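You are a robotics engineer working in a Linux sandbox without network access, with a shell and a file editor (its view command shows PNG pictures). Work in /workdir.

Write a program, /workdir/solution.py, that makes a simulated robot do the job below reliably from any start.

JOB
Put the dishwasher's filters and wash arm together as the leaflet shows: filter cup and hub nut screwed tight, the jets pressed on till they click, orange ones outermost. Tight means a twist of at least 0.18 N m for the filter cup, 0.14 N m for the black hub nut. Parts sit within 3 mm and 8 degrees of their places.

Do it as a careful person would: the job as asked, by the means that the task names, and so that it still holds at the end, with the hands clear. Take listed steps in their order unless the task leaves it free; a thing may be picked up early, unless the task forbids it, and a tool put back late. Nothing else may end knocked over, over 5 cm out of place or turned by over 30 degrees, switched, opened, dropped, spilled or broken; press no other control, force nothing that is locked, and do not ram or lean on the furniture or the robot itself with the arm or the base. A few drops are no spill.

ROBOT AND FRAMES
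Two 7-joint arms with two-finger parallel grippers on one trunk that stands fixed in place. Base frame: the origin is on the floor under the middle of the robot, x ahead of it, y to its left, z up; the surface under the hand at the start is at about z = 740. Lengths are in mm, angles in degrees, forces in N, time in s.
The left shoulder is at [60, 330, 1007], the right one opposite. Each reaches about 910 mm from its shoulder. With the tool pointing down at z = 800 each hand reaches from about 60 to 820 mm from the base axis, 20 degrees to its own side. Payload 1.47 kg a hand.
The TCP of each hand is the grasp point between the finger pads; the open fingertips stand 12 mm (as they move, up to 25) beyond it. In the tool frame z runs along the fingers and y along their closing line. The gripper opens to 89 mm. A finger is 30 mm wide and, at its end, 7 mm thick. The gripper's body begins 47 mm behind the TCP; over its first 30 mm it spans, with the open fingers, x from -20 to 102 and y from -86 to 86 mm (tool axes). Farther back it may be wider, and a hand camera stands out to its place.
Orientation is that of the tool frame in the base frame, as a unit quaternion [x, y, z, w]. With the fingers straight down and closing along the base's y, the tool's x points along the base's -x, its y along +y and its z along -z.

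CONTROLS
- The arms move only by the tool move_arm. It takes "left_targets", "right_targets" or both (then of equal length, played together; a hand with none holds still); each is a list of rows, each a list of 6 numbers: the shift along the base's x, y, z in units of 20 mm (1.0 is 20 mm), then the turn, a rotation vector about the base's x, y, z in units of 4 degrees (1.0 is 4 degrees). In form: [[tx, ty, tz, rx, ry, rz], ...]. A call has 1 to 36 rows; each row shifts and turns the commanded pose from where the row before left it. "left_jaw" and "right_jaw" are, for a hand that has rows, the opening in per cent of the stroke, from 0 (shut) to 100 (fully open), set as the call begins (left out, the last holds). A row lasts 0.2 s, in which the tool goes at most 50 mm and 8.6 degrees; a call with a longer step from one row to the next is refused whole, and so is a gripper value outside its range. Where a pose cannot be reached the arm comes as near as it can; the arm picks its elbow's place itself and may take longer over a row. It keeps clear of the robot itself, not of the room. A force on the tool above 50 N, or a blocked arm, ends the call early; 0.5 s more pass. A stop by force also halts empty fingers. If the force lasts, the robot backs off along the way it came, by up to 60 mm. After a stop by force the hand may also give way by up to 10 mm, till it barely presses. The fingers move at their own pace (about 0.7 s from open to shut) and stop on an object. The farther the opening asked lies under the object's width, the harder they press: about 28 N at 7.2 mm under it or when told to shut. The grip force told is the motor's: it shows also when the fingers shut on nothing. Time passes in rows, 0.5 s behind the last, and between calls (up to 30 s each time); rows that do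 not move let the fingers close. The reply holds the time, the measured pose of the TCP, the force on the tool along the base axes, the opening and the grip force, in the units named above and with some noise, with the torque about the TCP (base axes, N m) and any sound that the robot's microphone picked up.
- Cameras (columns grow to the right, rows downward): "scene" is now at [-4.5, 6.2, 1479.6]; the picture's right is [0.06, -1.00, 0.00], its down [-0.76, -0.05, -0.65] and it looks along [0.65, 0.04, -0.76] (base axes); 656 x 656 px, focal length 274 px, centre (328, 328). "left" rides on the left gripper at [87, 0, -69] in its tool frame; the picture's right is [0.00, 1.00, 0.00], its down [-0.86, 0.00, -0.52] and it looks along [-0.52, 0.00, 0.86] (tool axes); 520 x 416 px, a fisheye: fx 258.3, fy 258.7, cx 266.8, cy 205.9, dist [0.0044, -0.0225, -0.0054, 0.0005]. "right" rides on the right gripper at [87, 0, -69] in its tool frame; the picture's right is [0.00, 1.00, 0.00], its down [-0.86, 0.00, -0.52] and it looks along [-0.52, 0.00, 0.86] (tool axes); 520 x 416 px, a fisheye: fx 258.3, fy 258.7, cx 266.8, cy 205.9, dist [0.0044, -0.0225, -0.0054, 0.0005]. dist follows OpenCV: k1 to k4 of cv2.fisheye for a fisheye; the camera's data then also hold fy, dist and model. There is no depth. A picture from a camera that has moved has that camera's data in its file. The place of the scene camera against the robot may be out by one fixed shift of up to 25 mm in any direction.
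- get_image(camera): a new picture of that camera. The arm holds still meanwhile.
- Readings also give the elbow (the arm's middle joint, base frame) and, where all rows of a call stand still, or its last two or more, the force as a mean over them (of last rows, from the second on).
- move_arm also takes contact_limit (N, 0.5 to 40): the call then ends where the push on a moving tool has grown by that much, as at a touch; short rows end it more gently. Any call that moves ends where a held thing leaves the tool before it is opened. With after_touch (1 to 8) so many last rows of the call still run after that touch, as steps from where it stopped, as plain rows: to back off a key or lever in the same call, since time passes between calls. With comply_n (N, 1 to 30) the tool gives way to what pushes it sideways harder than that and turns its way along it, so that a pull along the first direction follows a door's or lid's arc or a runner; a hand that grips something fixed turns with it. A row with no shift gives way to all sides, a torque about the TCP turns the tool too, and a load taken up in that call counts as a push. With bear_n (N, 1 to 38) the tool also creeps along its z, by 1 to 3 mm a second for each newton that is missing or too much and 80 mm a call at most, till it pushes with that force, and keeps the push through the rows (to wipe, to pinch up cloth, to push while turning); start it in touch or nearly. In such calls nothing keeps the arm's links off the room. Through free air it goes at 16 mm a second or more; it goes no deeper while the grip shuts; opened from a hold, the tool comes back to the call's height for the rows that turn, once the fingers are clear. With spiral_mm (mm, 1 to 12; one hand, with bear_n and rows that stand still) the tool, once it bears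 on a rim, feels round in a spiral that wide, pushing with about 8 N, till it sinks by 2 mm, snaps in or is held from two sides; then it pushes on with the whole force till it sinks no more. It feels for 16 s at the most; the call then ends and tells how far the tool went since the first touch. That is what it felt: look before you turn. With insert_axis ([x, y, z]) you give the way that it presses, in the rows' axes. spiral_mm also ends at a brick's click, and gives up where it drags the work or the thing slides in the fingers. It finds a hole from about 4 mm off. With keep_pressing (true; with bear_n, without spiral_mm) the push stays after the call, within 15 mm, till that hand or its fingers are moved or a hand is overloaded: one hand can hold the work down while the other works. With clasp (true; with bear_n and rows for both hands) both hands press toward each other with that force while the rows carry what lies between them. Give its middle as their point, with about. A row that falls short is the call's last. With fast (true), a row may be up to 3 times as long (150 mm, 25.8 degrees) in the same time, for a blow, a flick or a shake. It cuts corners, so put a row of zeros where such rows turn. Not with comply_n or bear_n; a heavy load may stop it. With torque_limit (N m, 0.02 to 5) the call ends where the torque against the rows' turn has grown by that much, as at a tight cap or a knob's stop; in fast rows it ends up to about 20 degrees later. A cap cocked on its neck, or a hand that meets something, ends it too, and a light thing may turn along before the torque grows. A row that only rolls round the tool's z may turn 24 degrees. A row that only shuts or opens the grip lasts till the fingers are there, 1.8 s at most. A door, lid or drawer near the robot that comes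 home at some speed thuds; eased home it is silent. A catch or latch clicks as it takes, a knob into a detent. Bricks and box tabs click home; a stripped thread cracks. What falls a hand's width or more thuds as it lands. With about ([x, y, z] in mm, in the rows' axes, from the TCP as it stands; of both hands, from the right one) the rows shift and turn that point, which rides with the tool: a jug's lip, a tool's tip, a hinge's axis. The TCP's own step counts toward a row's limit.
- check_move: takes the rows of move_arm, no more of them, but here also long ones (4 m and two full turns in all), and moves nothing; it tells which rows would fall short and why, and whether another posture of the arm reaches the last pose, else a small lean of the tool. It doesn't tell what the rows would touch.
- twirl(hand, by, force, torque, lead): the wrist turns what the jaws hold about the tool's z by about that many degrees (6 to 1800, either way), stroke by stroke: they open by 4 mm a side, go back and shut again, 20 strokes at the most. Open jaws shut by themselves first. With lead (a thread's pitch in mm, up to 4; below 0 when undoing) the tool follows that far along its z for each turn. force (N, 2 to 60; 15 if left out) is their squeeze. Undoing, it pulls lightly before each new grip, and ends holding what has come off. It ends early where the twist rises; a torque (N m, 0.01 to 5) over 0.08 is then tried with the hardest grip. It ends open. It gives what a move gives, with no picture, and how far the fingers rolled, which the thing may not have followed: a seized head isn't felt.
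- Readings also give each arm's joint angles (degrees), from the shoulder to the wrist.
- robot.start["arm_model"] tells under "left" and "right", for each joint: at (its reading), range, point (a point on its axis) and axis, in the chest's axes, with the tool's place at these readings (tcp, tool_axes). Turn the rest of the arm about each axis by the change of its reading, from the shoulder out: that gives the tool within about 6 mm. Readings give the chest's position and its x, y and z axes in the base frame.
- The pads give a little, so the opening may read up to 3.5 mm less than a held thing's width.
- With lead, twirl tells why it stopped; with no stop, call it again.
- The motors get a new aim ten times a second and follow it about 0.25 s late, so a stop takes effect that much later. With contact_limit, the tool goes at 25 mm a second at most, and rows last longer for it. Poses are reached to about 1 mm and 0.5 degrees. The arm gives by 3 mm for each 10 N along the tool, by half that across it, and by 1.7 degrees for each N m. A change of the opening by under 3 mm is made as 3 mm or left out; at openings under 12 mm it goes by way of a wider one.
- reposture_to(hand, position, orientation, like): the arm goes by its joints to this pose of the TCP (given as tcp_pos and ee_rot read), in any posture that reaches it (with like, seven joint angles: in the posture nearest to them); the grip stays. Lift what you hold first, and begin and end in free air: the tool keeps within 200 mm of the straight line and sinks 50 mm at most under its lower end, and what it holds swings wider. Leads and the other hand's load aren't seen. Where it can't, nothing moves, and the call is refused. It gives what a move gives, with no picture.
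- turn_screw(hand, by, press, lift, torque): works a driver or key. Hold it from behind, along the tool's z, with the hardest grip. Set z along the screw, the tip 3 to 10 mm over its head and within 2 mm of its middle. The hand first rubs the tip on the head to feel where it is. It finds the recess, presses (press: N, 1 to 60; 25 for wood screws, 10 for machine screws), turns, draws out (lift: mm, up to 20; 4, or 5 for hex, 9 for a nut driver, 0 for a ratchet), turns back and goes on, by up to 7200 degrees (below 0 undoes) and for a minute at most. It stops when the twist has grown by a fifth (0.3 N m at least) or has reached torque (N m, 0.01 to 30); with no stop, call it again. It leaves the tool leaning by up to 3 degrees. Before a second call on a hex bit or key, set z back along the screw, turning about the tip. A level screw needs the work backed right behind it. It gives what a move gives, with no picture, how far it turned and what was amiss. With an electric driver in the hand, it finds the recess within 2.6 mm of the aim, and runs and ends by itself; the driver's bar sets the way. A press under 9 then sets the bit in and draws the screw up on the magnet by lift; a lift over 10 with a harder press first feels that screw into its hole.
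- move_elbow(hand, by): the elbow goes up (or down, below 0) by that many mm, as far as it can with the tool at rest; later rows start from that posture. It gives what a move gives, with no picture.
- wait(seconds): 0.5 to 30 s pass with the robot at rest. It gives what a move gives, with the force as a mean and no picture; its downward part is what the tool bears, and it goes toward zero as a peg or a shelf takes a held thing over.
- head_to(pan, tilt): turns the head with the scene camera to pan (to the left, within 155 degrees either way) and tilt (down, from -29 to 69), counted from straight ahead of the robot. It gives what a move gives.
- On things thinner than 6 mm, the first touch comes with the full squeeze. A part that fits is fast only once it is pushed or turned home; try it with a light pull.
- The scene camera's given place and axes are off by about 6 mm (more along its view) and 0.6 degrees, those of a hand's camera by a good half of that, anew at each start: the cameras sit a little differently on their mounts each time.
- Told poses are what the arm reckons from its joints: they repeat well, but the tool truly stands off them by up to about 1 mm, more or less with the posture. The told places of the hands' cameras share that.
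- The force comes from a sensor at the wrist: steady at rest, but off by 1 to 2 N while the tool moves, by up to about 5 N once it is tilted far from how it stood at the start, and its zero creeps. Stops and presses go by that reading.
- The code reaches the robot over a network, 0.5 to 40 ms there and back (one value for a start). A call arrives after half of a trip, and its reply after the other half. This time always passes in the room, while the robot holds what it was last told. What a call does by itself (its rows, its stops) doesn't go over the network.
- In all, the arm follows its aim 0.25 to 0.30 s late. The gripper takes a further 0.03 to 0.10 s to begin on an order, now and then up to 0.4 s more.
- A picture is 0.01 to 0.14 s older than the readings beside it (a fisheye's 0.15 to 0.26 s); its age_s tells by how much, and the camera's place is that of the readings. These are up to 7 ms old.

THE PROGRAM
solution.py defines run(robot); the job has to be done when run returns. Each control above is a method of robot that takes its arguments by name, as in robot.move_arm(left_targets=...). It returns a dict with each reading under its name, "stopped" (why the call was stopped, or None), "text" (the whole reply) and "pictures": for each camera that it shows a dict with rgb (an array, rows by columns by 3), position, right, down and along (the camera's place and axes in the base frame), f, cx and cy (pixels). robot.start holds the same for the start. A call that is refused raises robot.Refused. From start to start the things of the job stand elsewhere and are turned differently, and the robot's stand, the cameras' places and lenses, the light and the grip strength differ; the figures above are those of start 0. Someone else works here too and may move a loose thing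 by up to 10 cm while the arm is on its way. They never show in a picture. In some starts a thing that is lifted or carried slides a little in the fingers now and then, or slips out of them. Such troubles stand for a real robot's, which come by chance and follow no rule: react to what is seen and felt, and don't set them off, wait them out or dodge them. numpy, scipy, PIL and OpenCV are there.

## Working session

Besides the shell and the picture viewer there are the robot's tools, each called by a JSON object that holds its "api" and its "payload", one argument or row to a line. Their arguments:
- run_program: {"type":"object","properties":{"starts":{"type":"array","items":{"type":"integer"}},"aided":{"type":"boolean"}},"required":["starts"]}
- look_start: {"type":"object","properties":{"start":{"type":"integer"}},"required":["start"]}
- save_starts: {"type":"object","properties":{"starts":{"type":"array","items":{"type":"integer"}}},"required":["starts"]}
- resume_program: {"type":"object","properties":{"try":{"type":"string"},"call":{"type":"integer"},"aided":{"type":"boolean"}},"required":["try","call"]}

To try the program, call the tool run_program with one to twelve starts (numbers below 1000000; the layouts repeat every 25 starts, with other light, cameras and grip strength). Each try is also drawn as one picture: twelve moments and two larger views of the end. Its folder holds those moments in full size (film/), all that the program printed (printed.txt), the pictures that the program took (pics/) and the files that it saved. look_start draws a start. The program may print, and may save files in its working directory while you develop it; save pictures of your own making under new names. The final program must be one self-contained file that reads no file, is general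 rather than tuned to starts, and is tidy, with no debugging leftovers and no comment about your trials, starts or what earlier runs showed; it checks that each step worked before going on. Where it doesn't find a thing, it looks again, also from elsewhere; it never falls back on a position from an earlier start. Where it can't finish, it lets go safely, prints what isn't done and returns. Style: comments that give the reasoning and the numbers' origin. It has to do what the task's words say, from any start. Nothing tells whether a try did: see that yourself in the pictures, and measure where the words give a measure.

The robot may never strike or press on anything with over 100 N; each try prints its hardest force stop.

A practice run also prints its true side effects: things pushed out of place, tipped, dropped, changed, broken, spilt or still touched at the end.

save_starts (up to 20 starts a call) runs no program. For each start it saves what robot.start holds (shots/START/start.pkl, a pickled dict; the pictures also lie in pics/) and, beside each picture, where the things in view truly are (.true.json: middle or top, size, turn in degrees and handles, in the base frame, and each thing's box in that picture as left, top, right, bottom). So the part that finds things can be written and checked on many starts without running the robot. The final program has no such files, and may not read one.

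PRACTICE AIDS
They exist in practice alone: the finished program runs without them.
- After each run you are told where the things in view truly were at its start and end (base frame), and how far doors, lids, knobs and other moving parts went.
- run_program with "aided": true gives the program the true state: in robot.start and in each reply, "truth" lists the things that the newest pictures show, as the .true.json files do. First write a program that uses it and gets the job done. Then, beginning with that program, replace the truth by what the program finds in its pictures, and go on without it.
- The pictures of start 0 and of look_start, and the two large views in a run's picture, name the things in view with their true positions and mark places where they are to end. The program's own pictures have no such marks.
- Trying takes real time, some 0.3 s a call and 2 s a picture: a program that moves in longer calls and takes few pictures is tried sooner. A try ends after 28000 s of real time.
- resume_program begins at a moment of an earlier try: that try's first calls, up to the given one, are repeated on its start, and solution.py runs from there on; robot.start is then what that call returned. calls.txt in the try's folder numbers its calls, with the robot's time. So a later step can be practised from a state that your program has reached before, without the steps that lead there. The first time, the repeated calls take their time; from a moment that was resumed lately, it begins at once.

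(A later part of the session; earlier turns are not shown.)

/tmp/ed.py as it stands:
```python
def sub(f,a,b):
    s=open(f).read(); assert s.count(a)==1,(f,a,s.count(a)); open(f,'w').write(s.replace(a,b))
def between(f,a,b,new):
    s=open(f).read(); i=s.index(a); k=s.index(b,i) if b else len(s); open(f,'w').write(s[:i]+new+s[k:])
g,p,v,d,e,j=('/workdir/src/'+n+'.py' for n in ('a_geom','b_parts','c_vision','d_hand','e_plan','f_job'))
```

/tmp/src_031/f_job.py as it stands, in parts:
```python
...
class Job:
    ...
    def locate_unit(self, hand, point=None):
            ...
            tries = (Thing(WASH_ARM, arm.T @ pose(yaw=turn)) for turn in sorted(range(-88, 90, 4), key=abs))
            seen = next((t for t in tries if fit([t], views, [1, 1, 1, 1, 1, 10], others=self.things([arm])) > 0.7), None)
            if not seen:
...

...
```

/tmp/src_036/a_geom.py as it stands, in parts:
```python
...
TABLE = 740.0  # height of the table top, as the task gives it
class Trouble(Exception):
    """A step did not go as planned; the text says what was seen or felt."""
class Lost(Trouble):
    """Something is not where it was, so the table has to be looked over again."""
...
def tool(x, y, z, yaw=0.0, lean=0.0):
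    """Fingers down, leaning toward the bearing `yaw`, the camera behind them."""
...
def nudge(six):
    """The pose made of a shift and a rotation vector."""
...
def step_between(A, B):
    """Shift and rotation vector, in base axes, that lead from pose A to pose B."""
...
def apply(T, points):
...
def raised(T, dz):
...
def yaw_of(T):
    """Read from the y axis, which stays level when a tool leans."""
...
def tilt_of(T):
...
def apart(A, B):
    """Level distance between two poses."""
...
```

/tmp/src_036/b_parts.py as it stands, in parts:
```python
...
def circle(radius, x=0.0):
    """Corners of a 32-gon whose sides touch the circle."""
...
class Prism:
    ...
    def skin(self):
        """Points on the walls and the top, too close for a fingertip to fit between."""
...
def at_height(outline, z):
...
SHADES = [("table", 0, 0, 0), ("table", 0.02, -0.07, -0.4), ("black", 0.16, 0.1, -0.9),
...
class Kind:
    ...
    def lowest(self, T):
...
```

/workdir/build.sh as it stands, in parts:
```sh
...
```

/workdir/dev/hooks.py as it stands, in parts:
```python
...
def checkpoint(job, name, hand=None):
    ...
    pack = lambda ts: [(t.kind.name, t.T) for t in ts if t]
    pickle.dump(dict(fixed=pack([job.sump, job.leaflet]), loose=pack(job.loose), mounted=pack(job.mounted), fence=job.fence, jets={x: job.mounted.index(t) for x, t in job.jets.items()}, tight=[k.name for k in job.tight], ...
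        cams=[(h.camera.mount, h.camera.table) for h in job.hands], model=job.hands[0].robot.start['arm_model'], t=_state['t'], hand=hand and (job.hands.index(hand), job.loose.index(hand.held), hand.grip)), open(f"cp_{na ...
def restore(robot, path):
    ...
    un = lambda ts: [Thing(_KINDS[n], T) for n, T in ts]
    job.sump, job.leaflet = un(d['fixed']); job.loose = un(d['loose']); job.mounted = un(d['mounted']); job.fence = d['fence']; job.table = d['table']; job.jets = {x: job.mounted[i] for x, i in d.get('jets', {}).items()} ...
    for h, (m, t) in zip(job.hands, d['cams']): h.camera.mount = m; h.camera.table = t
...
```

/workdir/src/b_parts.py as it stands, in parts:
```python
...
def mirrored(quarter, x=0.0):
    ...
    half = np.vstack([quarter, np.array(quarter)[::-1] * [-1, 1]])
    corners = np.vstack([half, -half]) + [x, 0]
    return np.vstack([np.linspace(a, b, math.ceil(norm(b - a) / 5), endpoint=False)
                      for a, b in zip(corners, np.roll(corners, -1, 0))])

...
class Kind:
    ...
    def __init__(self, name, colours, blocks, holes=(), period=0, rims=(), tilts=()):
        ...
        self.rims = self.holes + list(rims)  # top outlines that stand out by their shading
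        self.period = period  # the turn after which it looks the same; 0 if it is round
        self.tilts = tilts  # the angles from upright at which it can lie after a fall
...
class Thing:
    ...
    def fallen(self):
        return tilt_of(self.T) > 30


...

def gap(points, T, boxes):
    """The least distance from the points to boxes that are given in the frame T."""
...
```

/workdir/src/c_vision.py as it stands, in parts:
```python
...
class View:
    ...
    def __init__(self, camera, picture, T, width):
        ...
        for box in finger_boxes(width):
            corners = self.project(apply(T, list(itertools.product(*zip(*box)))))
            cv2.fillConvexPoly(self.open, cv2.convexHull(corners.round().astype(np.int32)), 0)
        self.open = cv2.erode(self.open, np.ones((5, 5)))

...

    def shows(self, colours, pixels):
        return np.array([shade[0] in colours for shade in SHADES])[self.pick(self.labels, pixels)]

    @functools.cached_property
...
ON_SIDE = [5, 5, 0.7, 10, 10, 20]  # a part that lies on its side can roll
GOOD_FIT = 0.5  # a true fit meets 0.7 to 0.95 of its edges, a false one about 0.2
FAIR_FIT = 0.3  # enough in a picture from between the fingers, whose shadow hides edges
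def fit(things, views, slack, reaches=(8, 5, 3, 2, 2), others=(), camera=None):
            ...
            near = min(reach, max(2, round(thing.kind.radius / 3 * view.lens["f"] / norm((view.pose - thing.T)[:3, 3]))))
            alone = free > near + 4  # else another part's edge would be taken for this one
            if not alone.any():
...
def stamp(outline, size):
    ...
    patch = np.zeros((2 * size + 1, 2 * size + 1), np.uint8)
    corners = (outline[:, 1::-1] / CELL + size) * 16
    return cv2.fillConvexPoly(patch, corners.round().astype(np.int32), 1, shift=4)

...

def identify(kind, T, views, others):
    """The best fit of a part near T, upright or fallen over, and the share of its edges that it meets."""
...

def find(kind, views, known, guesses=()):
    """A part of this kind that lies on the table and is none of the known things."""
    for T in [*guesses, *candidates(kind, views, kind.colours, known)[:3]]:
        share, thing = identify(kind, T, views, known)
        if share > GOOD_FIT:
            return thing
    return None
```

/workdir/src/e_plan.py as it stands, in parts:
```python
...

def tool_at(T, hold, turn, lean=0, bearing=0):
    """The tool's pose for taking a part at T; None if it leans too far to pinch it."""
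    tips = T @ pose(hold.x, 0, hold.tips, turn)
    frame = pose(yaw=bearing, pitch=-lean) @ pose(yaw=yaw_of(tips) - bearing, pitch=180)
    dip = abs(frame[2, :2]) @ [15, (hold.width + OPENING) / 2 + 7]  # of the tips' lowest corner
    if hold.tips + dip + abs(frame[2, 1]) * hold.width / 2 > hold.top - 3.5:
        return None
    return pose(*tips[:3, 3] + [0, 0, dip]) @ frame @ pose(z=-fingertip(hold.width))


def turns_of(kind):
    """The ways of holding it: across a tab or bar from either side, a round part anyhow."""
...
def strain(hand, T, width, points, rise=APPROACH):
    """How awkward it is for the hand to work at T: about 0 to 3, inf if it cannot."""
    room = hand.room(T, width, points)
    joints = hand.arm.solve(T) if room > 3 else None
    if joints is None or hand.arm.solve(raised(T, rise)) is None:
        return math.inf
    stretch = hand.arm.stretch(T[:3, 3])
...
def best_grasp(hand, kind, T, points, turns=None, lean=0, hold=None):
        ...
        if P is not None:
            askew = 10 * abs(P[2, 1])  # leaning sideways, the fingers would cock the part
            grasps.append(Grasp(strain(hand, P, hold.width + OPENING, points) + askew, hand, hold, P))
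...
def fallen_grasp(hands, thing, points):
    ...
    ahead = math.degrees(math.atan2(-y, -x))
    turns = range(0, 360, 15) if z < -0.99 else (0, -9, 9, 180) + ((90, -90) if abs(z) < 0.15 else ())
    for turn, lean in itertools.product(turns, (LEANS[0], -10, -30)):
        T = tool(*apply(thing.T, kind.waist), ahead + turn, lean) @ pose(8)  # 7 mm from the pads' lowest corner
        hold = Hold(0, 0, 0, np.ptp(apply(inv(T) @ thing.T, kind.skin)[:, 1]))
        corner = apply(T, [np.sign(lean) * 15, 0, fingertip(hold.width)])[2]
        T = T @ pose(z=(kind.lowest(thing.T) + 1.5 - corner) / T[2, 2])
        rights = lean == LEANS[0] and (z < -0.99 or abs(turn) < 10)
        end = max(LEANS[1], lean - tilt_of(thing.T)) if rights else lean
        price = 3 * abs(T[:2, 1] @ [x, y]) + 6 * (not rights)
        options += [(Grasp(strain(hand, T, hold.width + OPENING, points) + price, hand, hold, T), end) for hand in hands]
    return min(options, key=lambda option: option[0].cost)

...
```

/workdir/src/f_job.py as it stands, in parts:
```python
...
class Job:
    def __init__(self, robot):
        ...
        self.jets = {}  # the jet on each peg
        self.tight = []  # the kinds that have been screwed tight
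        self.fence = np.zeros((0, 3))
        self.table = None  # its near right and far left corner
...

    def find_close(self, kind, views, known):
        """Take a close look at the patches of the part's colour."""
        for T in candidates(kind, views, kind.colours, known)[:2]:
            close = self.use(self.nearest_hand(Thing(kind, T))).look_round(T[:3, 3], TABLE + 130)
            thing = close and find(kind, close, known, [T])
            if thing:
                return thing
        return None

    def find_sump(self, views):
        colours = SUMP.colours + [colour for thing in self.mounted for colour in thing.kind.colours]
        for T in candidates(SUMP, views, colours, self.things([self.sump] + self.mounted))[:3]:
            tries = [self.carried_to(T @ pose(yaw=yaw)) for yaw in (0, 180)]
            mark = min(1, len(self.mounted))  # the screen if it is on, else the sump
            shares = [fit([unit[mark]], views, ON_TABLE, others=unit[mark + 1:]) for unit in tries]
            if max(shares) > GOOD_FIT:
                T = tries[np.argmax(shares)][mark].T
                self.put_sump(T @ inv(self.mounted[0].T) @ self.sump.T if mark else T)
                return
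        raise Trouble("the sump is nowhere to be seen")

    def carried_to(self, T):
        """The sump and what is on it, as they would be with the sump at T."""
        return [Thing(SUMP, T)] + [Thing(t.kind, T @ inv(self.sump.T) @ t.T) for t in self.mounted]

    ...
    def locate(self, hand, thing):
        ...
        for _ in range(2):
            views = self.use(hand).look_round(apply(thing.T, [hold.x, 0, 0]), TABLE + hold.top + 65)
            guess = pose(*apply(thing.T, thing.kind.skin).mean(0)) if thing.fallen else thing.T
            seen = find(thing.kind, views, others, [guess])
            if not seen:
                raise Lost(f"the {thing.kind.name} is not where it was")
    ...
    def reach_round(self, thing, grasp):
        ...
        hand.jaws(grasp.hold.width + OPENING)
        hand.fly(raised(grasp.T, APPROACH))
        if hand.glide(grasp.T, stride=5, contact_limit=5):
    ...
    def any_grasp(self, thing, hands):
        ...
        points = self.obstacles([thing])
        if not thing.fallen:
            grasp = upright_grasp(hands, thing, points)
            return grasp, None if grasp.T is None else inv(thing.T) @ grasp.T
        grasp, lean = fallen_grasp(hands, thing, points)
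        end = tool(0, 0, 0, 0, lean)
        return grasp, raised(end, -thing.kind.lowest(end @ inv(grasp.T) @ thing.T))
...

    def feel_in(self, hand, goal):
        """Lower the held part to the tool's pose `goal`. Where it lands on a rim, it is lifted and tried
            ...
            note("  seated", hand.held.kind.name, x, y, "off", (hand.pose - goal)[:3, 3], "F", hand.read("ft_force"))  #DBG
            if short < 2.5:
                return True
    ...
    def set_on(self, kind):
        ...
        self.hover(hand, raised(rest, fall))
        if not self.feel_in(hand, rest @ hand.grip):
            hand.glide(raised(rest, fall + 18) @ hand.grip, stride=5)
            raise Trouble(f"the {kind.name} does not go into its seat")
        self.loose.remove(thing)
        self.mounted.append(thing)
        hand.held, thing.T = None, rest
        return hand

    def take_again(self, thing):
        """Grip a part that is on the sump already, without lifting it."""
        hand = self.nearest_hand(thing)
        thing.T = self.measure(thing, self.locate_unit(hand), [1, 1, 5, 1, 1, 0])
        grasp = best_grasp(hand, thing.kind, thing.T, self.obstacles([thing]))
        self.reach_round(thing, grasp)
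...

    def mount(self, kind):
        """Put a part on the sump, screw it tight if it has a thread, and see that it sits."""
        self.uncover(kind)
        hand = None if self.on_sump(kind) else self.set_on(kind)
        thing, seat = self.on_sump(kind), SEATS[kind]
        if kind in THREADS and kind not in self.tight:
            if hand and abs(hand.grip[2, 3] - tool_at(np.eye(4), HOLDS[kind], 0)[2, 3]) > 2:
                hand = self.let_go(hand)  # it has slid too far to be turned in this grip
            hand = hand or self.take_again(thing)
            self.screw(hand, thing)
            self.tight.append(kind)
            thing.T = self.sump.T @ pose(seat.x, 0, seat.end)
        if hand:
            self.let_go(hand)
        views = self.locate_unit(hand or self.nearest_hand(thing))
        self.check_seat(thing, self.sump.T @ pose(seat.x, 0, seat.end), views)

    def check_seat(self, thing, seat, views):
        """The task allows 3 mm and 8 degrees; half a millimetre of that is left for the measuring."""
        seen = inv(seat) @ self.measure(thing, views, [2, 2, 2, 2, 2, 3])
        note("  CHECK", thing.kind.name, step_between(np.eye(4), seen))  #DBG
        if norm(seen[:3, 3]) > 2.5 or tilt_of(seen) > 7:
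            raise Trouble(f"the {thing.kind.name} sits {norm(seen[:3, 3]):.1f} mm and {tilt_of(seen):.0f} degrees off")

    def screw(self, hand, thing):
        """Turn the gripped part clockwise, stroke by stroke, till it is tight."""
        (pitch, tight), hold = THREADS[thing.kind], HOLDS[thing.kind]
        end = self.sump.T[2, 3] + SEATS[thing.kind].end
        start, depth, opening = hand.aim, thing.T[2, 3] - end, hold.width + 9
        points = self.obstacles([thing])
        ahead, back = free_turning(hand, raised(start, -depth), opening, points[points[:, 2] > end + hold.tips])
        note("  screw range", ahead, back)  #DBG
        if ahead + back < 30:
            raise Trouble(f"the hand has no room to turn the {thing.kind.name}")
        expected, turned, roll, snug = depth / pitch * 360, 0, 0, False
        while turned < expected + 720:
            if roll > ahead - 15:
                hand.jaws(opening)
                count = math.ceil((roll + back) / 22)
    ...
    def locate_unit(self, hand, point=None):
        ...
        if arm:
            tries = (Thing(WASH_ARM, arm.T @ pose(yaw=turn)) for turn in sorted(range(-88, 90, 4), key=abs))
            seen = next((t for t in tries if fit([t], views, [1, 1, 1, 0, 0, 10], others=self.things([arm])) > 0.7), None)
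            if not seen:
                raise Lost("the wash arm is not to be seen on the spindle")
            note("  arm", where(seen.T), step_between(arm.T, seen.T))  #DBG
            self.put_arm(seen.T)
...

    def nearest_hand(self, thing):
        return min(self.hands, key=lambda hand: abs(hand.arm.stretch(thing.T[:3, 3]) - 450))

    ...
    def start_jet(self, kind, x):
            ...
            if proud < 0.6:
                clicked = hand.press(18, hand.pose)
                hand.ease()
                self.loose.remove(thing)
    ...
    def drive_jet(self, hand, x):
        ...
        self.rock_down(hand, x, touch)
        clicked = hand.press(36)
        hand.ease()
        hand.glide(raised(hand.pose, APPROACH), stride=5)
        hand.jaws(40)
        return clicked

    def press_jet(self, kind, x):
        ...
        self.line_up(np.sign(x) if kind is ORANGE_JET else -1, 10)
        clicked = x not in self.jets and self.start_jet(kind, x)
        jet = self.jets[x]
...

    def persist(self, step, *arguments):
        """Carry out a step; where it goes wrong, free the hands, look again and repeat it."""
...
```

View /tmp/a.png

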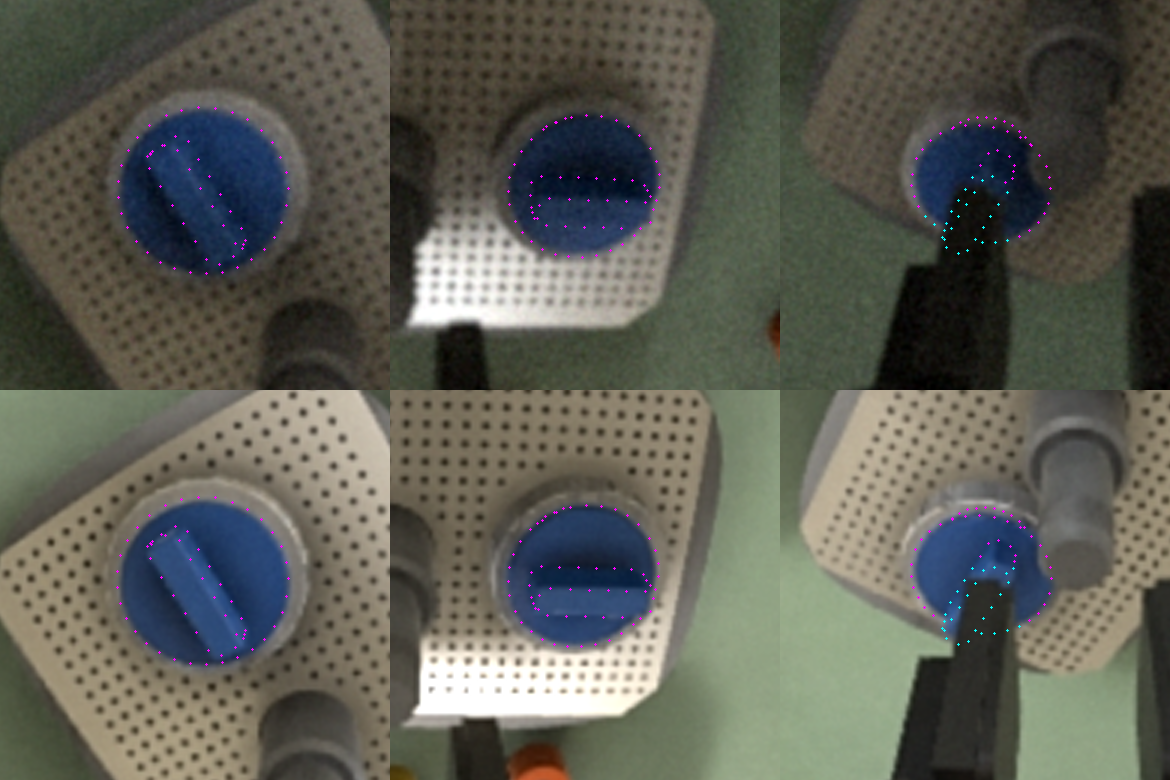

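```bash
cd /workdir; cat > /tmp/e.py <<'E'
exec(open('/tmp/ed.py').read())
# vivid parts
sub(p,'''        self.period = period ''','''        self.vivid = not {"grey", "white"} & set(self.colours)  # its edges outdo all others nearby
        self.period = period ''')
sub(v,'''            alone = free > near + 4  #''','''            alone = (free > near + 4) | thing.kind.vivid  #''')
sub(p,'''        return tilt_of(self.T) > 30
''','''        """Whether it does anything but stand on the table."""
        return tilt_of(self.T) > 3 or self.T[2, 3] > TABLE + 3

    @property
    def middle(self):
        return apply(self.T, self.kind.skin.mean(0))

    def sits_in(self, seat):
        """The task allows 3 mm and 8 degrees; a little of that is left for the measuring."""
        off = inv(seat) @ self.T
        twist = abs(yaw_of(off)) if self.kind is SCREEN else 0  # the others may stand at any turn
        return norm(off[:3, 3]) < 2.5 and max(tilt_of(off), twist) < 7
''')
sub(v,'''    def shows(self, colours, pixels):
        return np.array([shade[0] in colours for shade in SHADES])[self.pick(self.labels, pixels)]
''','''    def shows(self, colours, pixels=None):
        """Whether these pixels, or else all, have one of the colours."""
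        labels = self.labels if pixels is None else self.pick(self.labels, pixels)
        return np.array([shade[0] in colours for shade in SHADES])[labels]

    def fill(self, image, points, value):
        """Paint over the convex body with these corners."""
        return cv2.fillConvexPoly(image, cv2.convexHull(self.project(points).round().astype(np.int32)), value)
''')
sub(v,'''            corners = self.project(apply(T, list(itertools.product(*zip(*box)))))
            cv2.fillConvexPoly(self.open, cv2.convexHull(corners.round().astype(np.int32)), 0)
''','''            self.fill(self.open, apply(T, corners([box])), 0)
''')
sub(p,'''def gap(points, T, boxes):''','''def corners(boxes):
    return [corner for box in boxes for corner in itertools.product(*zip(*box))]


def gap(points, T, boxes):''')
sub(v,'''    corners = (outline[:, 1::-1] / CELL + size) * 16
    return cv2.fillConvexPoly(patch, corners.round().astype(np.int32), 1, shift=4)''','''    sixteenths = (outline[:, 1::-1] / CELL + size) * 16
    return cv2.fillConvexPoly(patch, sixteenths.round().astype(np.int32), 1, shift=4)''')
sub(p,'''    corners = np.vstack([half, -half]) + [x, 0]
    return np.vstack([np.linspace(a, b, math.ceil(norm(b - a) / 5), endpoint=False)
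                      for a, b in zip(corners, np.roll(corners, -1, 0))])''','''    whole = np.vstack([half, -half]) + [x, 0]
    return np.vstack([np.linspace(a, b, math.ceil(norm(b - a) / 5), endpoint=False)
                      for a, b in zip(whole, np.roll(whole, -1, 0))])''')
between(v,'def identify(','def find(','''def best_fit(kind, starts, views, others, slack=None):
    """The part as it fits best from one of these poses, and the share of its edges that it meets."""
    def rate(T):
        thing = Thing(kind, T)
        share = fit([thing], views, slack or (ON_SIDE if abs(T[2, 2]) < 0.99 else ON_TABLE), others=others)
        edges = sum(len(view.clear_edges(thing, others)[0]) for view in views)
        return (share - 0.4) * edges, thing, share  # edges met speak for a pose, the rest against it

    return max(map(rate, starts), key=lambda rating: rating[0])[1:]


''')
s=open(v).read(); s=s[:s.index('def find(')]+'''def find(kind, views, known, guesses=()):
    """A part of this kind that is on the table, upright or fallen over, and is none of the known things."""
    for T in [*guesses, *candidates(kind, views, kind.colours, known)[:3]]:
        near = sorted(views, key=lambda view: norm((view.pose - T)[:3, 3]))[:6] if kind.tilts else views
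        for tilts in {0, 180} & {0, *kind.tilts}, {0, *kind.tilts}:
            thing, share = best_fit(kind, [P for tilt in tilts for P in lying(kind, T, tilt, near)], near, known)
            if share > 0.7 or not kind.tilts:
                break
        if share > GOOD_FIT:
            return thing
    return None


def clues(kind, view, known):
    """Two pictures of what speaks for a part that is none of the known things: its colour, and edges."""
    own = view.shows(kind.colours)
    colour = np.where(own, 1.0, -1.0)
    edges = norm([ndimage.gaussian_gradient_magnitude(plane, 2.5) for plane in view.contrast.T], axis=0).T
    edges = np.ascontiguousarray(np.minimum(edges / 8, 1))  # smoothed so far, the screen's holes make none
    for thing in known:
        body = np.zeros(own.shape, np.uint8)
        for block in thing.kind.blocks:
            view.fill(body, apply(thing.T, block.skin()), 1)
        there = (body > 0) & view.shows(thing.kind.colours)
        colour[there] = np.where(own[there], 0, -0.3)  # the thing has that colour too, or may hide the part
        for pixel in view.project(apply(thing.T, view.clear_edges(thing, [])[0])):
            cv2.circle(edges, pixel.round().astype(int).tolist(), 5, 0, -1)
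    return cv2.GaussianBlur(colour * view.open, (0, 0), 1.5), edges * view.open


def find_perched(kind, views, known, T):
    """A part near T that has come to rest anyhow on other things.

    A swarm of random poses gathers, round by round, where the clues are strongest; an edge fit then decides.
    """
    def gather(count=1500):
        places = random.uniform([*T[:2, 3] - 120, TABLE + 10], [*T[:2, 3] + 120, TABLE + 120], (count, 3))
        turns = Rotation.from_euler("ZYZ", random.uniform(0, [360, 180 if kind.tilts else 45, 360], (count, 3)), True)
        for spread in np.geomspace(12, 0.7, 16):
            scores = 0
            for i, points in enumerate((body, rims)):
                world = (points - middle) @ turns.inv().as_matrix() + places[:, None]
                seen = sum(view.pick(pair[i], view.project(world.reshape(-1, 3))) for view, pair in zip(views, pictures))
                scores += (seen.reshape(count, -1) / len(views) - 2 * (world[..., 2] < TABLE - 2)).mean(1)
            best = np.argsort(-scores)[:count // 15].repeat(15)
            P = pose(*places[best[0]]) @ nudge([0, 0, 0, *turns[best[0]].as_rotvec(degrees=True)])
            places = places[best] + random.normal(0, spread, (count, 3))
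            turns = Rotation.from_rotvec(random.normal(0, spread / kind.radius, (count, 3))) * turns[best]
        flip = pose(pitch=180) if kind.tilts else pose(yaw=180)  # it looks much the same the other way round
        return [P @ pose(*-middle), P @ flip @ pose(*-middle)]

    random = np.random.default_rng(len(views))
    known = [thing for thing in known if thing.kind is not LEAFLET and apart(thing.T, T) < 350]
    pictures, middle = [clues(kind, view, known) for view in views], kind.skin.mean(0)
    rims = np.vstack([at_height(block.middles, block.top) for block in kind.blocks[:1] + kind.rims])
    body, rims = random.choice(kind.skin, 50), random.choice(rims, 40)
    thing, share = best_fit(kind, [T, *gather(), *gather(), *gather()], views, known, ANYHOW)
    shown = np.mean([view.shows(kind.colours, view.project(apply(thing.T, body))) for view in views])
    note("  perched", kind.name, share, shown, where(thing.T), "tilt", tilt_of(thing.T))  #DBG
    return thing if share > GOOD_FIT and shown > 0.35 else None
'''
open(v,'w').write(s)
sub(v,'''GOOD_FIT = 0.5''','''ANYHOW = [5, 5, 5, 10, 10, 20]
GOOD_FIT = 0.5''')

# grasps that follow the part's tilt
between(e,'def tool_at(','def turns_of(','''def tool_at(T, hold, turn, lean=0, bearing=0):
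    """The tool's pose for taking a part at T, leaning toward a bearing; None if it leans too far to pinch it."""
    bearing -= yaw_of(T)
    frame = pose(yaw=bearing, pitch=-lean) @ pose(yaw=turn - bearing, pitch=180)
    dip = abs(frame[2, :2]) @ [15, (hold.width + OPENING) / 2 + 7]  # of the tips' lowest corner
    if hold.tips + dip + abs(frame[2, 1]) * hold.width / 2 > hold.top - 3.5:
        return None
    return T @ pose(hold.x, 0, hold.tips + dip) @ frame @ pose(z=-fingertip(hold.width))


''')
sub(e,'''    room = hand.room(T, width, points)
    joints = hand.arm.solve(T) if room > 3 else None
''','''    room = hand.room(T, width, points)
    fingers, body = (apply(T, corners(boxes))[:, 2].min() - TABLE for boxes in (finger_boxes(width), HAND_BOXES))
    joints = hand.arm.solve(T) if room > 3 and fingers > 0 and body > 8 else None
''')
sub(e,'askew = 10 * abs(P[2, 1])','askew = 10 * abs(P[:3, 1] @ T[:3, 2])')
between(e,'    turns = range(0, 360, 15) if z <','    return min(options,','''    turns = range(0, 360, 15) if z < -0.99 else (0, -9, 9, 180) + ((90, -90) if abs(z) < 0.15 else ())
    waist = apply(thing.T, kind.waist)
    for turn, lean, tips in itertools.product(turns, (LEANS[0], -10, -30), (kind.lowest(thing.T) + 1.5, waist[2] - 5)):
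        T = tool(*waist, ahead + turn, lean) @ pose(8)  # 7 mm from the pads' corner that will end lowest
        hold = Hold(0, 0, 0, np.ptp(apply(inv(T) @ thing.T, kind.skin)[:, 1]))
        T = T @ pose(z=(tips - apply(T, [np.sign(lean) * 15, 0, fingertip(hold.width)])[2]) / T[2, 2])
        rights = lean == LEANS[0] and (z < -0.99 or abs(turn) < 10)
        end = max(LEANS[1], lean - tilt_of(thing.T)) if rights else lean
        price = 3 * abs(T[:2, 1] @ [x, y]) + 6 * (not rights) + (tips - TABLE) / 10
        options += [(Grasp(strain(hand, T, hold.width + OPENING, points) + price, hand, hold, T), end) for hand in hands]
''')
between(j,'        if not thing.fallen:\n            grasp = upright_grasp','        end = tool(0, 0, 0, 0, lean)','''        if tilt_of(thing.T) < 50 or not thing.kind.tilts:
            grasp = upright_grasp(hands, thing, points)
            if grasp.cost < math.inf:
                return grasp, inv(thing.T) @ grasp.T
            if not (thing.fallen and thing.kind.tilts):
                return grasp, None
        grasp, lean = fallen_grasp(hands, thing, points)
''')
sub(j,'hand.fly(raised(grasp.T, APPROACH))','hand.fly(grasp.T @ pose(z=-APPROACH))')
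between(j,'    def find_close(','    def find_sump(','''    def find_close(self, kind, views, known):
        """Take a close look at the unit, and at the patches of the part's colour."""
        seat = SEATS.get(kind, SEATS[NUT])
        for T in [self.sump.T @ pose(seat.x, 0, seat.rest)] + candidates(kind, views, kind.colours, known)[:2]:
            close = self.use(self.nearest_hand(T)).look_round(T[:3, 3], TABLE + 175, range(30, 360, 60))
            thing = close and (find(kind, close, known) or find_perched(kind, close, known, T))
            if thing:
                return thing
        return None

''')
between(j,'    def find_sump(','    def carried_to(','''    def find_sump(self, views):
        """Where it was last, its outline may be half hidden by what has fallen on it."""
        colours = SUMP.colours + [colour for thing in self.mounted for colour in thing.kind.colours]
        guesses = [(T, GOOD_FIT) for T in candidates(SUMP, views, colours, self.things([self.sump] + self.mounted))[:3]]
        for T, least in [(self.sump.T, FAIR_FIT)] * bool(self.sump) + guesses if self.sump else guesses:
            tries = [self.carried_to(T @ pose(yaw=yaw)) for yaw in (0, 180)]
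            mark = min(1, len(self.mounted))  # the screen if it is on, else the sump
            shares = [fit([unit[mark]], views, ON_TABLE, others=unit[mark + 1:]) for unit in tries]
            if max(shares) > least:
                T = tries[np.argmax(shares)][mark].T
                self.put_sump(T @ inv(self.mounted[0].T) @ self.sump.T if mark else T)
                return
        raise Trouble("the sump is nowhere to be seen")

'''.replace("[(self.sump.T, FAIR_FIT)] * bool(self.sump) + guesses if self.sump else guesses","[(self.sump.T, GOOD_FIT), *guesses, (self.sump.T, FAIR_FIT)] if self.sump else guesses"))
between(j,'            views = self.use(hand).look_round(apply(thing.T, [hold.x','            if not seen:','''            x, y, z = apply(thing.T, [hold.x, 0, 0])
            views = self.use(hand).look_round((x, y), z + hold.top + 65)
            seen = (find(thing.kind, views, others, [pose(*thing.middle) if thing.fallen else thing.T])
                    or find_perched(thing.kind, views, others, thing.T))
''')
s=open(j).read()
s=s.replace('''    def nearest_hand(self, thing):
        return min(self.hands, key=lambda hand: abs(hand.arm.stretch(thing.T[:3, 3]) - 450))''','''    def nearest_hand(self, T):
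        return min(self.hands, key=lambda hand: abs(hand.arm.stretch(T[:3, 3]) - 450))''')
for n in ('thing','arm','jet'): s=s.replace(f'self.nearest_hand({n})',f'self.nearest_hand({n}.T)')
open(j,'w').write(s)
sub(j,'def feel_in(self, hand, goal):','def feel_in(self, hand, goal, within):')
sub(j,'if short < 2.5:','if short < within:')
sub(j,'''        if not self.feel_in(hand, rest @ hand.grip):
''','''        # A part on a rim stays 14 mm short or more; one that has slid in the fingers, a few.
        if not self.feel_in(hand, rest @ hand.grip, np.clip(fall / 2, 2.5, 7)):
''')
sub(j,'''        self.loose.remove(thing)
        self.mounted.append(thing)
        hand.held, thing.T = None, rest
        return hand
''','''        hand.held, thing.T = None, rest
        self.book(thing)
        return hand

    def book(self, thing):
        self.loose.remove(thing)
        self.mounted.append(thing)
''')
between(j,'    def mount(self, kind):','    def screw(','''    def mount(self, kind):
        """Put a part on the sump, screw it tight if it has a thread, and see that it sits."""
        seat = SEATS[kind]
        for thing in self.loose:
            if thing.kind is kind and thing.sits_in(self.sump.T @ pose(seat.x, 0, seat.rest)):
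                self.book(thing)  # it has slipped into its seat
        self.uncover(kind)
        hand = None if self.on_sump(kind) else self.set_on(kind)
        thing = self.on_sump(kind)
        if kind in THREADS:
            if hand and abs(hand.grip[2, 3] - tool_at(np.eye(4), HOLDS[kind], 0)[2, 3]) > 2:
                self.let_go(hand)  # it has slid too far to be turned in this grip
                hand = None
            hand = hand or self.take_again(thing)
            self.screw(hand, thing)
            thing.T = self.sump.T @ pose(seat.x, 0, seat.end)
        if hand:
            self.let_go(hand)
        views = self.locate_unit(hand or self.nearest_hand(thing.T))
        self.check_seat(thing, self.sump.T @ pose(seat.x, 0, seat.end), views, fast=kind in THREADS)

    def check_seat(self, thing, seat, views, fast):
        """See that a part sits. One that does not, and is not made fast, counts as loose again."""
        seen = Thing(thing.kind, thing.T)
        share = fit([seen], views, [2, 2, 2, 2, 2, 3], others=self.things([thing]))
        note("  CHECK", thing.kind.name, step_between(np.eye(4), inv(seat) @ seen.T), share)  #DBG
        if share < GOOD_FIT or not seen.sits_in(seat):
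            if fast:
                raise Trouble(f"the {thing.kind.name} is not home")
            self.unbook(thing)

    def unbook(self, thing):
        self.mounted.remove(thing)
        self.loose.append(thing)
        self.jets = {x: jet for x, jet in self.jets.items() if jet is not thing}
        raise Lost(f"the {thing.kind.name} does not sit in its place")

''')
sub(j,'''        self.tight = []  # the kinds that have been screwed tight
''','''        self.clicked = set()  # the pegs on which one has clicked
''')
sub(j,'''                self.loose.remove(thing)
                self.mounted.append(thing)
                self.jets[x], thing.T = thing, raised(self.peg(x), 4)
                self.let_go(hand)
                return clicked
''','''                self.book(thing)
                self.jets[x], thing.T = thing, raised(self.peg(x), 4)
                return self.let_go(hand)
''')
sub(j,'''                clicked = hand.press(18, hand.pose)
''','''                if hand.press(18, hand.pose):
                    self.clicked.add(x)
''')
sub(j,'''        clicked = hand.press(36)
''','''        if hand.press(36):
            self.clicked.add(x)
''')
sub(j,'''        hand.jaws(40)
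        return clicked
''','''        hand.jaws(40)
''')
between(j,'        clicked = x not in self.jets and','    def persist(','''        if x not in self.jets:
            self.start_jet(kind, x)
        jet = self.jets[x]
        hand = self.nearest_hand(jet.T)
        views = self.locate_unit(hand, self.peg(x)[:3, 3])
        if x not in self.clicked:
            middle = apply(self.peg(x), [(0, 0, 8)])
            if sum(view.shows(kind.colours, view.project(middle))[0] for view in views) < len(views) / 2:
                self.unbook(jet)
            self.drive_jet(hand, x)
            views = self.locate_unit(hand, self.peg(x)[:3, 3])
        jet.T = self.peg(x)
        self.check_seat(jet, jet.T, views, fast=x in self.clicked)

''')
between(j,'            tries = (Thing(WASH_ARM, arm.T @ pose(yaw=turn))','            note("  arm"','''            for turns in [0], range(-88, 90, 4):  # it spins freely
                seen, share = best_fit(WASH_ARM, [arm.T @ pose(yaw=turn) for turn in turns], views,
                                       self.things([arm]), [1, 1, 1, 1, 1, 10])
                if share > 0.7:
                    break
            if share < GOOD_FIT:
                raise Lost("the wash arm is not to be seen on the spindle")
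'''.replace("[1, 1, 1, 1, 1, 10]","[1, 1, 1, 0, 0, 10]"))
sub(j,'note("  arm", where(seen.T),','note("  arm", share, where(seen.T),')
h='/workdir/dev/hooks.py'
sub(h,"tight=[k.name for k in job.tight]","clicked=job.clicked"); sub(h,"job.tight = [_KINDS[n] for n in d.get('tight', [])]","job.clicked = d.get('clicked', set())")
E
python /tmp/e.py; ./build.sh; python -c "import solution"; grep -n "identify\|self.tight" src/*.py; sed -n '/def locate(/,/# ---- taking/p' src/f_job.py; grep -h -B2 "HEARD snap" runs/036*/trace.txt | grep -o "press \[.*" | awk '{gsub(/[\[\]]/," "); printf "%s ", $4}'
```

```text
    def locate(self, hand, thing):
        """Measure a loose part from all sides; once more if it was not in the middle of the pictures."""
        hold, others = HOLDS[thing.kind], self.things([thing])
        for _ in range(2):
            x, y, z = apply(thing.T, [hold.x, 0, 0])
            views = self.use(hand).look_round((x, y), z + hold.top + 65)
            seen = (find(thing.kind, views, others, [pose(*thing.middle) if thing.fallen else thing.T])
                    or find_perched(thing.kind, views, others, thing.T))
            if not seen:
                raise Lost(f"the {thing.kind.name} is not where it was")
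            note("  locate", thing.kind.name, where(seen.T), "tilt", tilt_of(seen.T), "moved", apart(seen.T, thing.T))  #DBG
            before, thing.T = thing.T, seen.T
            if apart(before, thing.T) < 25:
                return

    # ---- taking and setting down
20.9 22.6 17. 22.5 22.5 21. 15.5 19.7 18. 24.3 15. 15. 23.7 16.8 24.2 28.9 21.3 13.7 15.4 17.7 21. 21. 26.4 21.4 27.5 27.2 19.6 20.4 28.8 16.9 17.8 24.5 21.2 22.6 23.4 14. 24.9 15. 29.2 15.8 
```

```bash
cd /workdir; cat > dev/drop.py <<'E'


DROPS = {k: 1 for k in LOOSE_PARTS}
_hover = Job.hover
def _drop_hover(self, hand, T):
    thing = hand.held
    if DROPS.get(thing.kind):
        DROPS[thing.kind] -= 1
        rng = np.random.default_rng(int(abs(hand.robot.start['left_tcp_pos'][0]) * 10) + 1000 * LOOSE_PARTS.index(thing.kind) + int(hand.camera.table[2] * 1e4))
        goal = raised(T, 18) @ hand.grip
        way = (hand.pose - goal)[:2, 3]; way /= norm(way)
        off = rng.choice([0, rng.uniform(3, 20), rng.uniform(20, 45), rng.uniform(45, 80)])
        P = pose(*way * off) @ goal
        while hand.room(P, hand.width, self.obstacles([thing]), thing) < 12: P = raised(P, 5)
        hand.carry(P)
        note('DROP', thing.kind.name, 'off', off, where(thing.T)); print(f'[drop {thing.kind.name} {off:.0f}]', end=' ')
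        hand.held = None; hand.jaws(hand.width + 25); hand.feel(); hand.held = thing; hand.jaws(0)
    _hover(self, hand, T)
Job.hover = _drop_hover
E
./build.sh dev/drop.py; python -c "import solution"
```

```text
(no output)
```

{"api": "run_program", "payload": {
  "starts": [1,2,10,8]
}}

```text
start 1: the program ran to its end; ended at 2679 s after 1972 calls; force stops 0; side effects: none; picture: runs/037_start1/film.png
truly, at the start (base frame, mm): dishwasher sump middle [656.0, 77.0, 796.0], turned 16.0 degrees; steel filter screen middle [568.0, 389.0, 750.0], turned 138.0 degrees; blue strainer middle [745.0, 298.0, 754.0], turned -147.0 degrees; green bearing ring middle [709.0, 397.0, 744.0], turned 89.0 degrees; white wash arm middle [704.0, -190.0, 751.0], turned -95.0 degrees; filter cup middle [673.0, 520.0, 760.0], turned -100.0 degrees; black hub nut middle [437.0, -195.0, 749.0], turned -50.0 degrees; yellow jet middle [432.0, 153.0, 747.0], turned 89.0 degrees; yellow jet middle [620.0, 223.0, 747.0], turned -97.0 degrees; orange jet middle [493.0, 242.0, 747.0], turned -74.0 degrees; orange jet middle [510.0, -43.0, 747.0], turned 88.0 degrees
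truly, at the end (base frame, mm): dishwasher sump middle [629.0, 92.0, 796.0], turned 45.0 degrees; steel filter screen middle [621.0, 83.0, 790.0], turned 47.0 degrees; blue strainer middle [600.0, 69.0, 808.0], turned -135.0 degrees; green bearing ring middle [709.0, 397.0, 744.0], turned 89.0 degrees; white wash arm middle [704.0, -190.0, 751.0], turned -95.0 degrees; filter cup middle [595.0, 57.0, 774.0], turned -21.0 degrees; black hub nut middle [437.0, -195.0, 749.0], turned -50.0 degrees; yellow jet middle [432.0, 153.0, 747.0], turned 89.0 degrees; yellow jet middle [627.0, 461.0, 747.0], turned 95.0 degrees; orange jet middle [428.0, 335.0, 747.0], turned -52.0 degrees; orange jet middle [510.0, -43.0, 747.0], turned 88.0 degrees
[drop screen 39] Trying again: the screen is no longer in the fingers.
[drop filter cup 44] Trying again: the filter cup is no longer in the fingers.
[drop strainer 17] Trying again: the strainer is no longer in the fingers.
Trying again: no strainer is to be seen.
Trying again: no strainer is to be seen.
Trying again: no strainer is to be seen.
Trying again: no strainer is to be seen.
Trying again: no strainer is to be seen.
Trying again: no strainer is to be seen.
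Trying again: no strainer is to be seen.
Giving up, as it went wrong too often. Still to do: mount the strainer, mount the bearing ring, mount the wash arm, mount the hub nut, press on the first yellow jet, press on the second yellow jet, press on the first orange jet, press on the second orange jet, turn the wash arm along the sump.

start 2: the program ran to its end; ended at 2904 s after 2199 calls; force stops 0; side effects: none; picture: runs/037_start2/film.png
truly, at the start (base frame, mm): dishwasher sump middle [623.0, 63.0, 796.0], turned -1.0 degrees; steel filter screen middle [477.0, 232.0, 750.0], turned 34.0 degrees; blue strainer middle [610.0, 207.0, 754.0], turned 43.0 degrees; green bearing ring middle [704.0, 336.0, 744.0], turned 78.0 degrees; white wash arm middle [584.0, -304.0, 751.0], turned -34.0 degrees; filter cup middle [518.0, 457.0, 760.0], turned -3.0 degrees; black hub nut middle [356.0, -166.0, 749.0], turned 27.0 degrees; yellow jet middle [499.0, 66.0, 747.0], turned 171.0 degrees; yellow jet middle [663.0, -87.0, 747.0], turned -83.0 degrees; orange jet middle [553.0, -46.0, 747.0], turned 22.0 degrees; orange jet middle [458.0, -168.0, 747.0], turned 117.0 degrees
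truly, at the end (base frame, mm): dishwasher sump middle [415.0, 19.0, 796.0], turned -61.0 degrees; steel filter screen middle [410.0, 29.0, 790.0], turned -61.0 degrees; blue strainer middle [393.0, 61.0, 794.0], turned -61.0 degrees; white wash arm middle [418.0, 16.0, 834.0], turned 135.0 degrees; filter cup middle [392.0, 61.0, 774.0], turned 19.0 degrees; black hub nut middle [417.0, 16.0, 848.0], turned -49.0 degrees; yellow jet middle [469.0, 67.0, 747.0], turned 161.0 degrees; yellow jet middle [663.0, -87.0, 747.0], turned -83.0 degrees; orange jet middle [553.0, -46.0, 747.0], turned 22.0 degrees; orange jet middle [458.0, -168.0, 747.0], turned 117.0 degrees
[drop screen 18] Trying again: the screen is no longer in the fingers.
Trying again: the screen cannot be brought into a position to be taken.
[drop filter cup 41] Trying again: the filter cup is no longer in the fingers.
[drop strainer 0] Trying again: the strainer is no longer in the fingers.
[drop bearing ring 18] Trying again: the bearing ring is no longer in the fingers.
[drop wash arm 36] Trying again: the wash arm is no longer in the fingers.
[drop hub nut 79] Trying again: the hub nut is no longer in the fingers.
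Trying again: the left arm refused a move: it found no way there; nothing moved.
Trying again: no hub nut is to be seen.
Trying again: the right hand has no clear way to [ 294. -134.  827.].
Trying again: the yellow jet cannot be taken where it is.
Trying again: the yellow jet cannot be taken where it is.
Trying again: the yellow jet cannot be taken where it is.
Trying again: the yellow jet cannot be taken where it is.
Trying again: the yellow jet cannot be taken where it is.
Trying again: the yellow jet cannot be taken where it is.
Trying again: the yellow jet cannot be taken where it is.
Trying again: the yellow jet cannot be taken where it is.
Giving up, as it went wrong too often. Still to do: press on the first yellow jet, press on the second yellow jet, press on the first orange jet, press on the second orange jet, turn the wash arm along the sump.

start 10: the program ran to its end; ended at 3136 s after 2389 calls; force stops 0; side effects: none; picture: runs/037_start10/film.png
truly, at the start (base frame, mm): dishwasher sump middle [535.0, 136.0, 796.0], turned -165.0 degrees; steel filter screen middle [453.0, 320.0, 750.0], turned 150.0 degrees; blue strainer middle [706.0, 277.0, 754.0], turned -18.0 degrees; green bearing ring middle [615.0, 452.0, 744.0], turned 153.0 degrees; white wash arm middle [717.0, -195.0, 751.0], turned 91.0 degrees; filter cup middle [716.0, 146.0, 760.0], turned 115.0 degrees; black hub nut middle [421.0, 18.0, 749.0], turned 37.0 degrees; yellow jet middle [657.0, -114.0, 747.0], turned -71.0 degrees; yellow jet middle [638.0, -67.0, 747.0], turned 154.0 degrees; orange jet middle [573.0, -309.0, 747.0], turned 146.0 degrees; orange jet middle [441.0, -123.0, 747.0], turned -49.0 degrees
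truly, at the end (base frame, mm): dishwasher sump middle [535.0, 136.0, 796.0], turned -165.0 degrees; steel filter screen middle [546.0, 140.0, 790.0], turned -165.0 degrees; blue strainer middle [582.0, 150.0, 794.0], turned 15.0 degrees; white wash arm middle [531.0, 135.0, 834.0], turned -165.0 degrees; filter cup middle [581.0, 149.0, 774.0], turned -152.0 degrees; black hub nut middle [503.0, -30.0, 756.0], turned -32.0 degrees; yellow jet middle [657.0, -114.0, 747.0], turned -71.0 degrees; yellow jet middle [638.0, -67.0, 747.0], turned 154.0 degrees; orange jet middle [573.0, -309.0, 747.0], turned 146.0 degrees; orange jet middle [441.0, -123.0, 747.0], turned -49.0 degrees
Trying again: the screen is not where it was.
[drop screen 53] Trying again: the screen is no longer in the fingers.
[drop filter cup 0] Trying again: the filter cup is no longer in the fingers.
[drop strainer 34] Trying again: the strainer is no longer in the fingers.
[drop bearing ring 7] Trying again: the bearing ring is no longer in the fingers.
[drop wash arm 0] Trying again: the wash arm is no longer in the fingers.
[drop hub nut 80] Trying again: the hub nut is no longer in the fingers.
Trying again: the hub nut cannot be brought into a position to be taken.
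Trying again: the hub nut cannot be brought into a position to be taken.
Trying again: the hub nut cannot be brought into a position to be taken.
Trying again: the hub nut cannot be brought into a position to be taken.
Trying again: the hub nut cannot be brought into a position to be taken.
Trying again: the hub nut cannot be brought into a position to be taken.
Trying again: the hub nut is not where it was.
Giving up, as it went wrong too often. Still to do: mount the hub nut, press on the first yellow jet, press on the second yellow jet, press on the first orange jet, press on the second orange jet, turn the wash arm along the sump.

start 8: the program ran to its end; ended at 952 s after 681 calls; force stops 0; side effects: none; picture: runs/037_start8/film.png
truly, at the start (base frame, mm): dishwasher sump middle [469.0, -7.0, 796.0], turned 143.0 degrees; steel filter screen middle [489.0, 233.0, 750.0], turned -106.0 degrees; blue strainer middle [655.0, 44.0, 754.0], turned 30.0 degrees; green bearing ring middle [752.0, 309.0, 744.0], turned -174.0 degrees; white wash arm middle [633.0, -201.0, 751.0], turned -88.0 degrees; filter cup middle [576.0, 366.0, 760.0], turned 111.0 degrees; black hub nut middle [715.0, -183.0, 749.0], turned -39.0 degrees; yellow jet middle [550.0, -320.0, 747.0], turned 55.0 degrees; yellow jet middle [449.0, -183.0, 747.0], turned 86.0 degrees; orange jet middle [340.0, -204.0, 747.0], turned 9.0 degrees; orange jet middle [552.0, -160.0, 747.0], turned 130.0 degrees
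truly, at the end (base frame, mm): dishwasher sump middle [469.0, -7.0, 796.0], turned 143.0 degrees; steel filter screen middle [479.0, -14.0, 790.0], turned 145.0 degrees; blue strainer middle [655.0, 44.0, 754.0], turned 30.0 degrees; green bearing ring middle [752.0, 309.0, 744.0], turned -174.0 degrees; white wash arm middle [633.0, -201.0, 751.0], turned -88.0 degrees; filter cup middle [523.0, 12.0, 802.0], turned 88.0 degrees; black hub nut middle [715.0, -183.0, 749.0], turned -39.0 degrees; yellow jet middle [550.0, -320.0, 747.0], turned 55.0 degrees; yellow jet middle [449.0, -183.0, 747.0], turned 86.0 degrees; orange jet middle [340.0, -204.0, 747.0], turned 9.0 degrees; orange jet middle [552.0, -160.0, 747.0], turned 130.0 degrees
[drop screen 0] Trying again: the screen is no longer in the fingers.
[drop filter cup 39] Trying again: the filter cup is no longer in the fingers.
Trying again: the left hand has no clear way to [597. 591. 915.].
Trying again: no filter cup is to be seen.
Trying again: the filter cup is not where it was.
Trying again: the filter cup cannot be taken where it is.
Trying again: the filter cup cannot be taken where it is.
Trying again: the filter cup cannot be taken where it is.
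Trying again: the fingers met something on their way to the filter cup.
Giving up, as it went wrong too often. Still to do: mount the filter cup, mount the strainer, mount the bearing ring, mount the wash arm, mount the hub nut, press on the first yellow jet, press on the second yellow jet, press on the first orange jet, press on the second orange jet, turn the wash arm along the sump.
```

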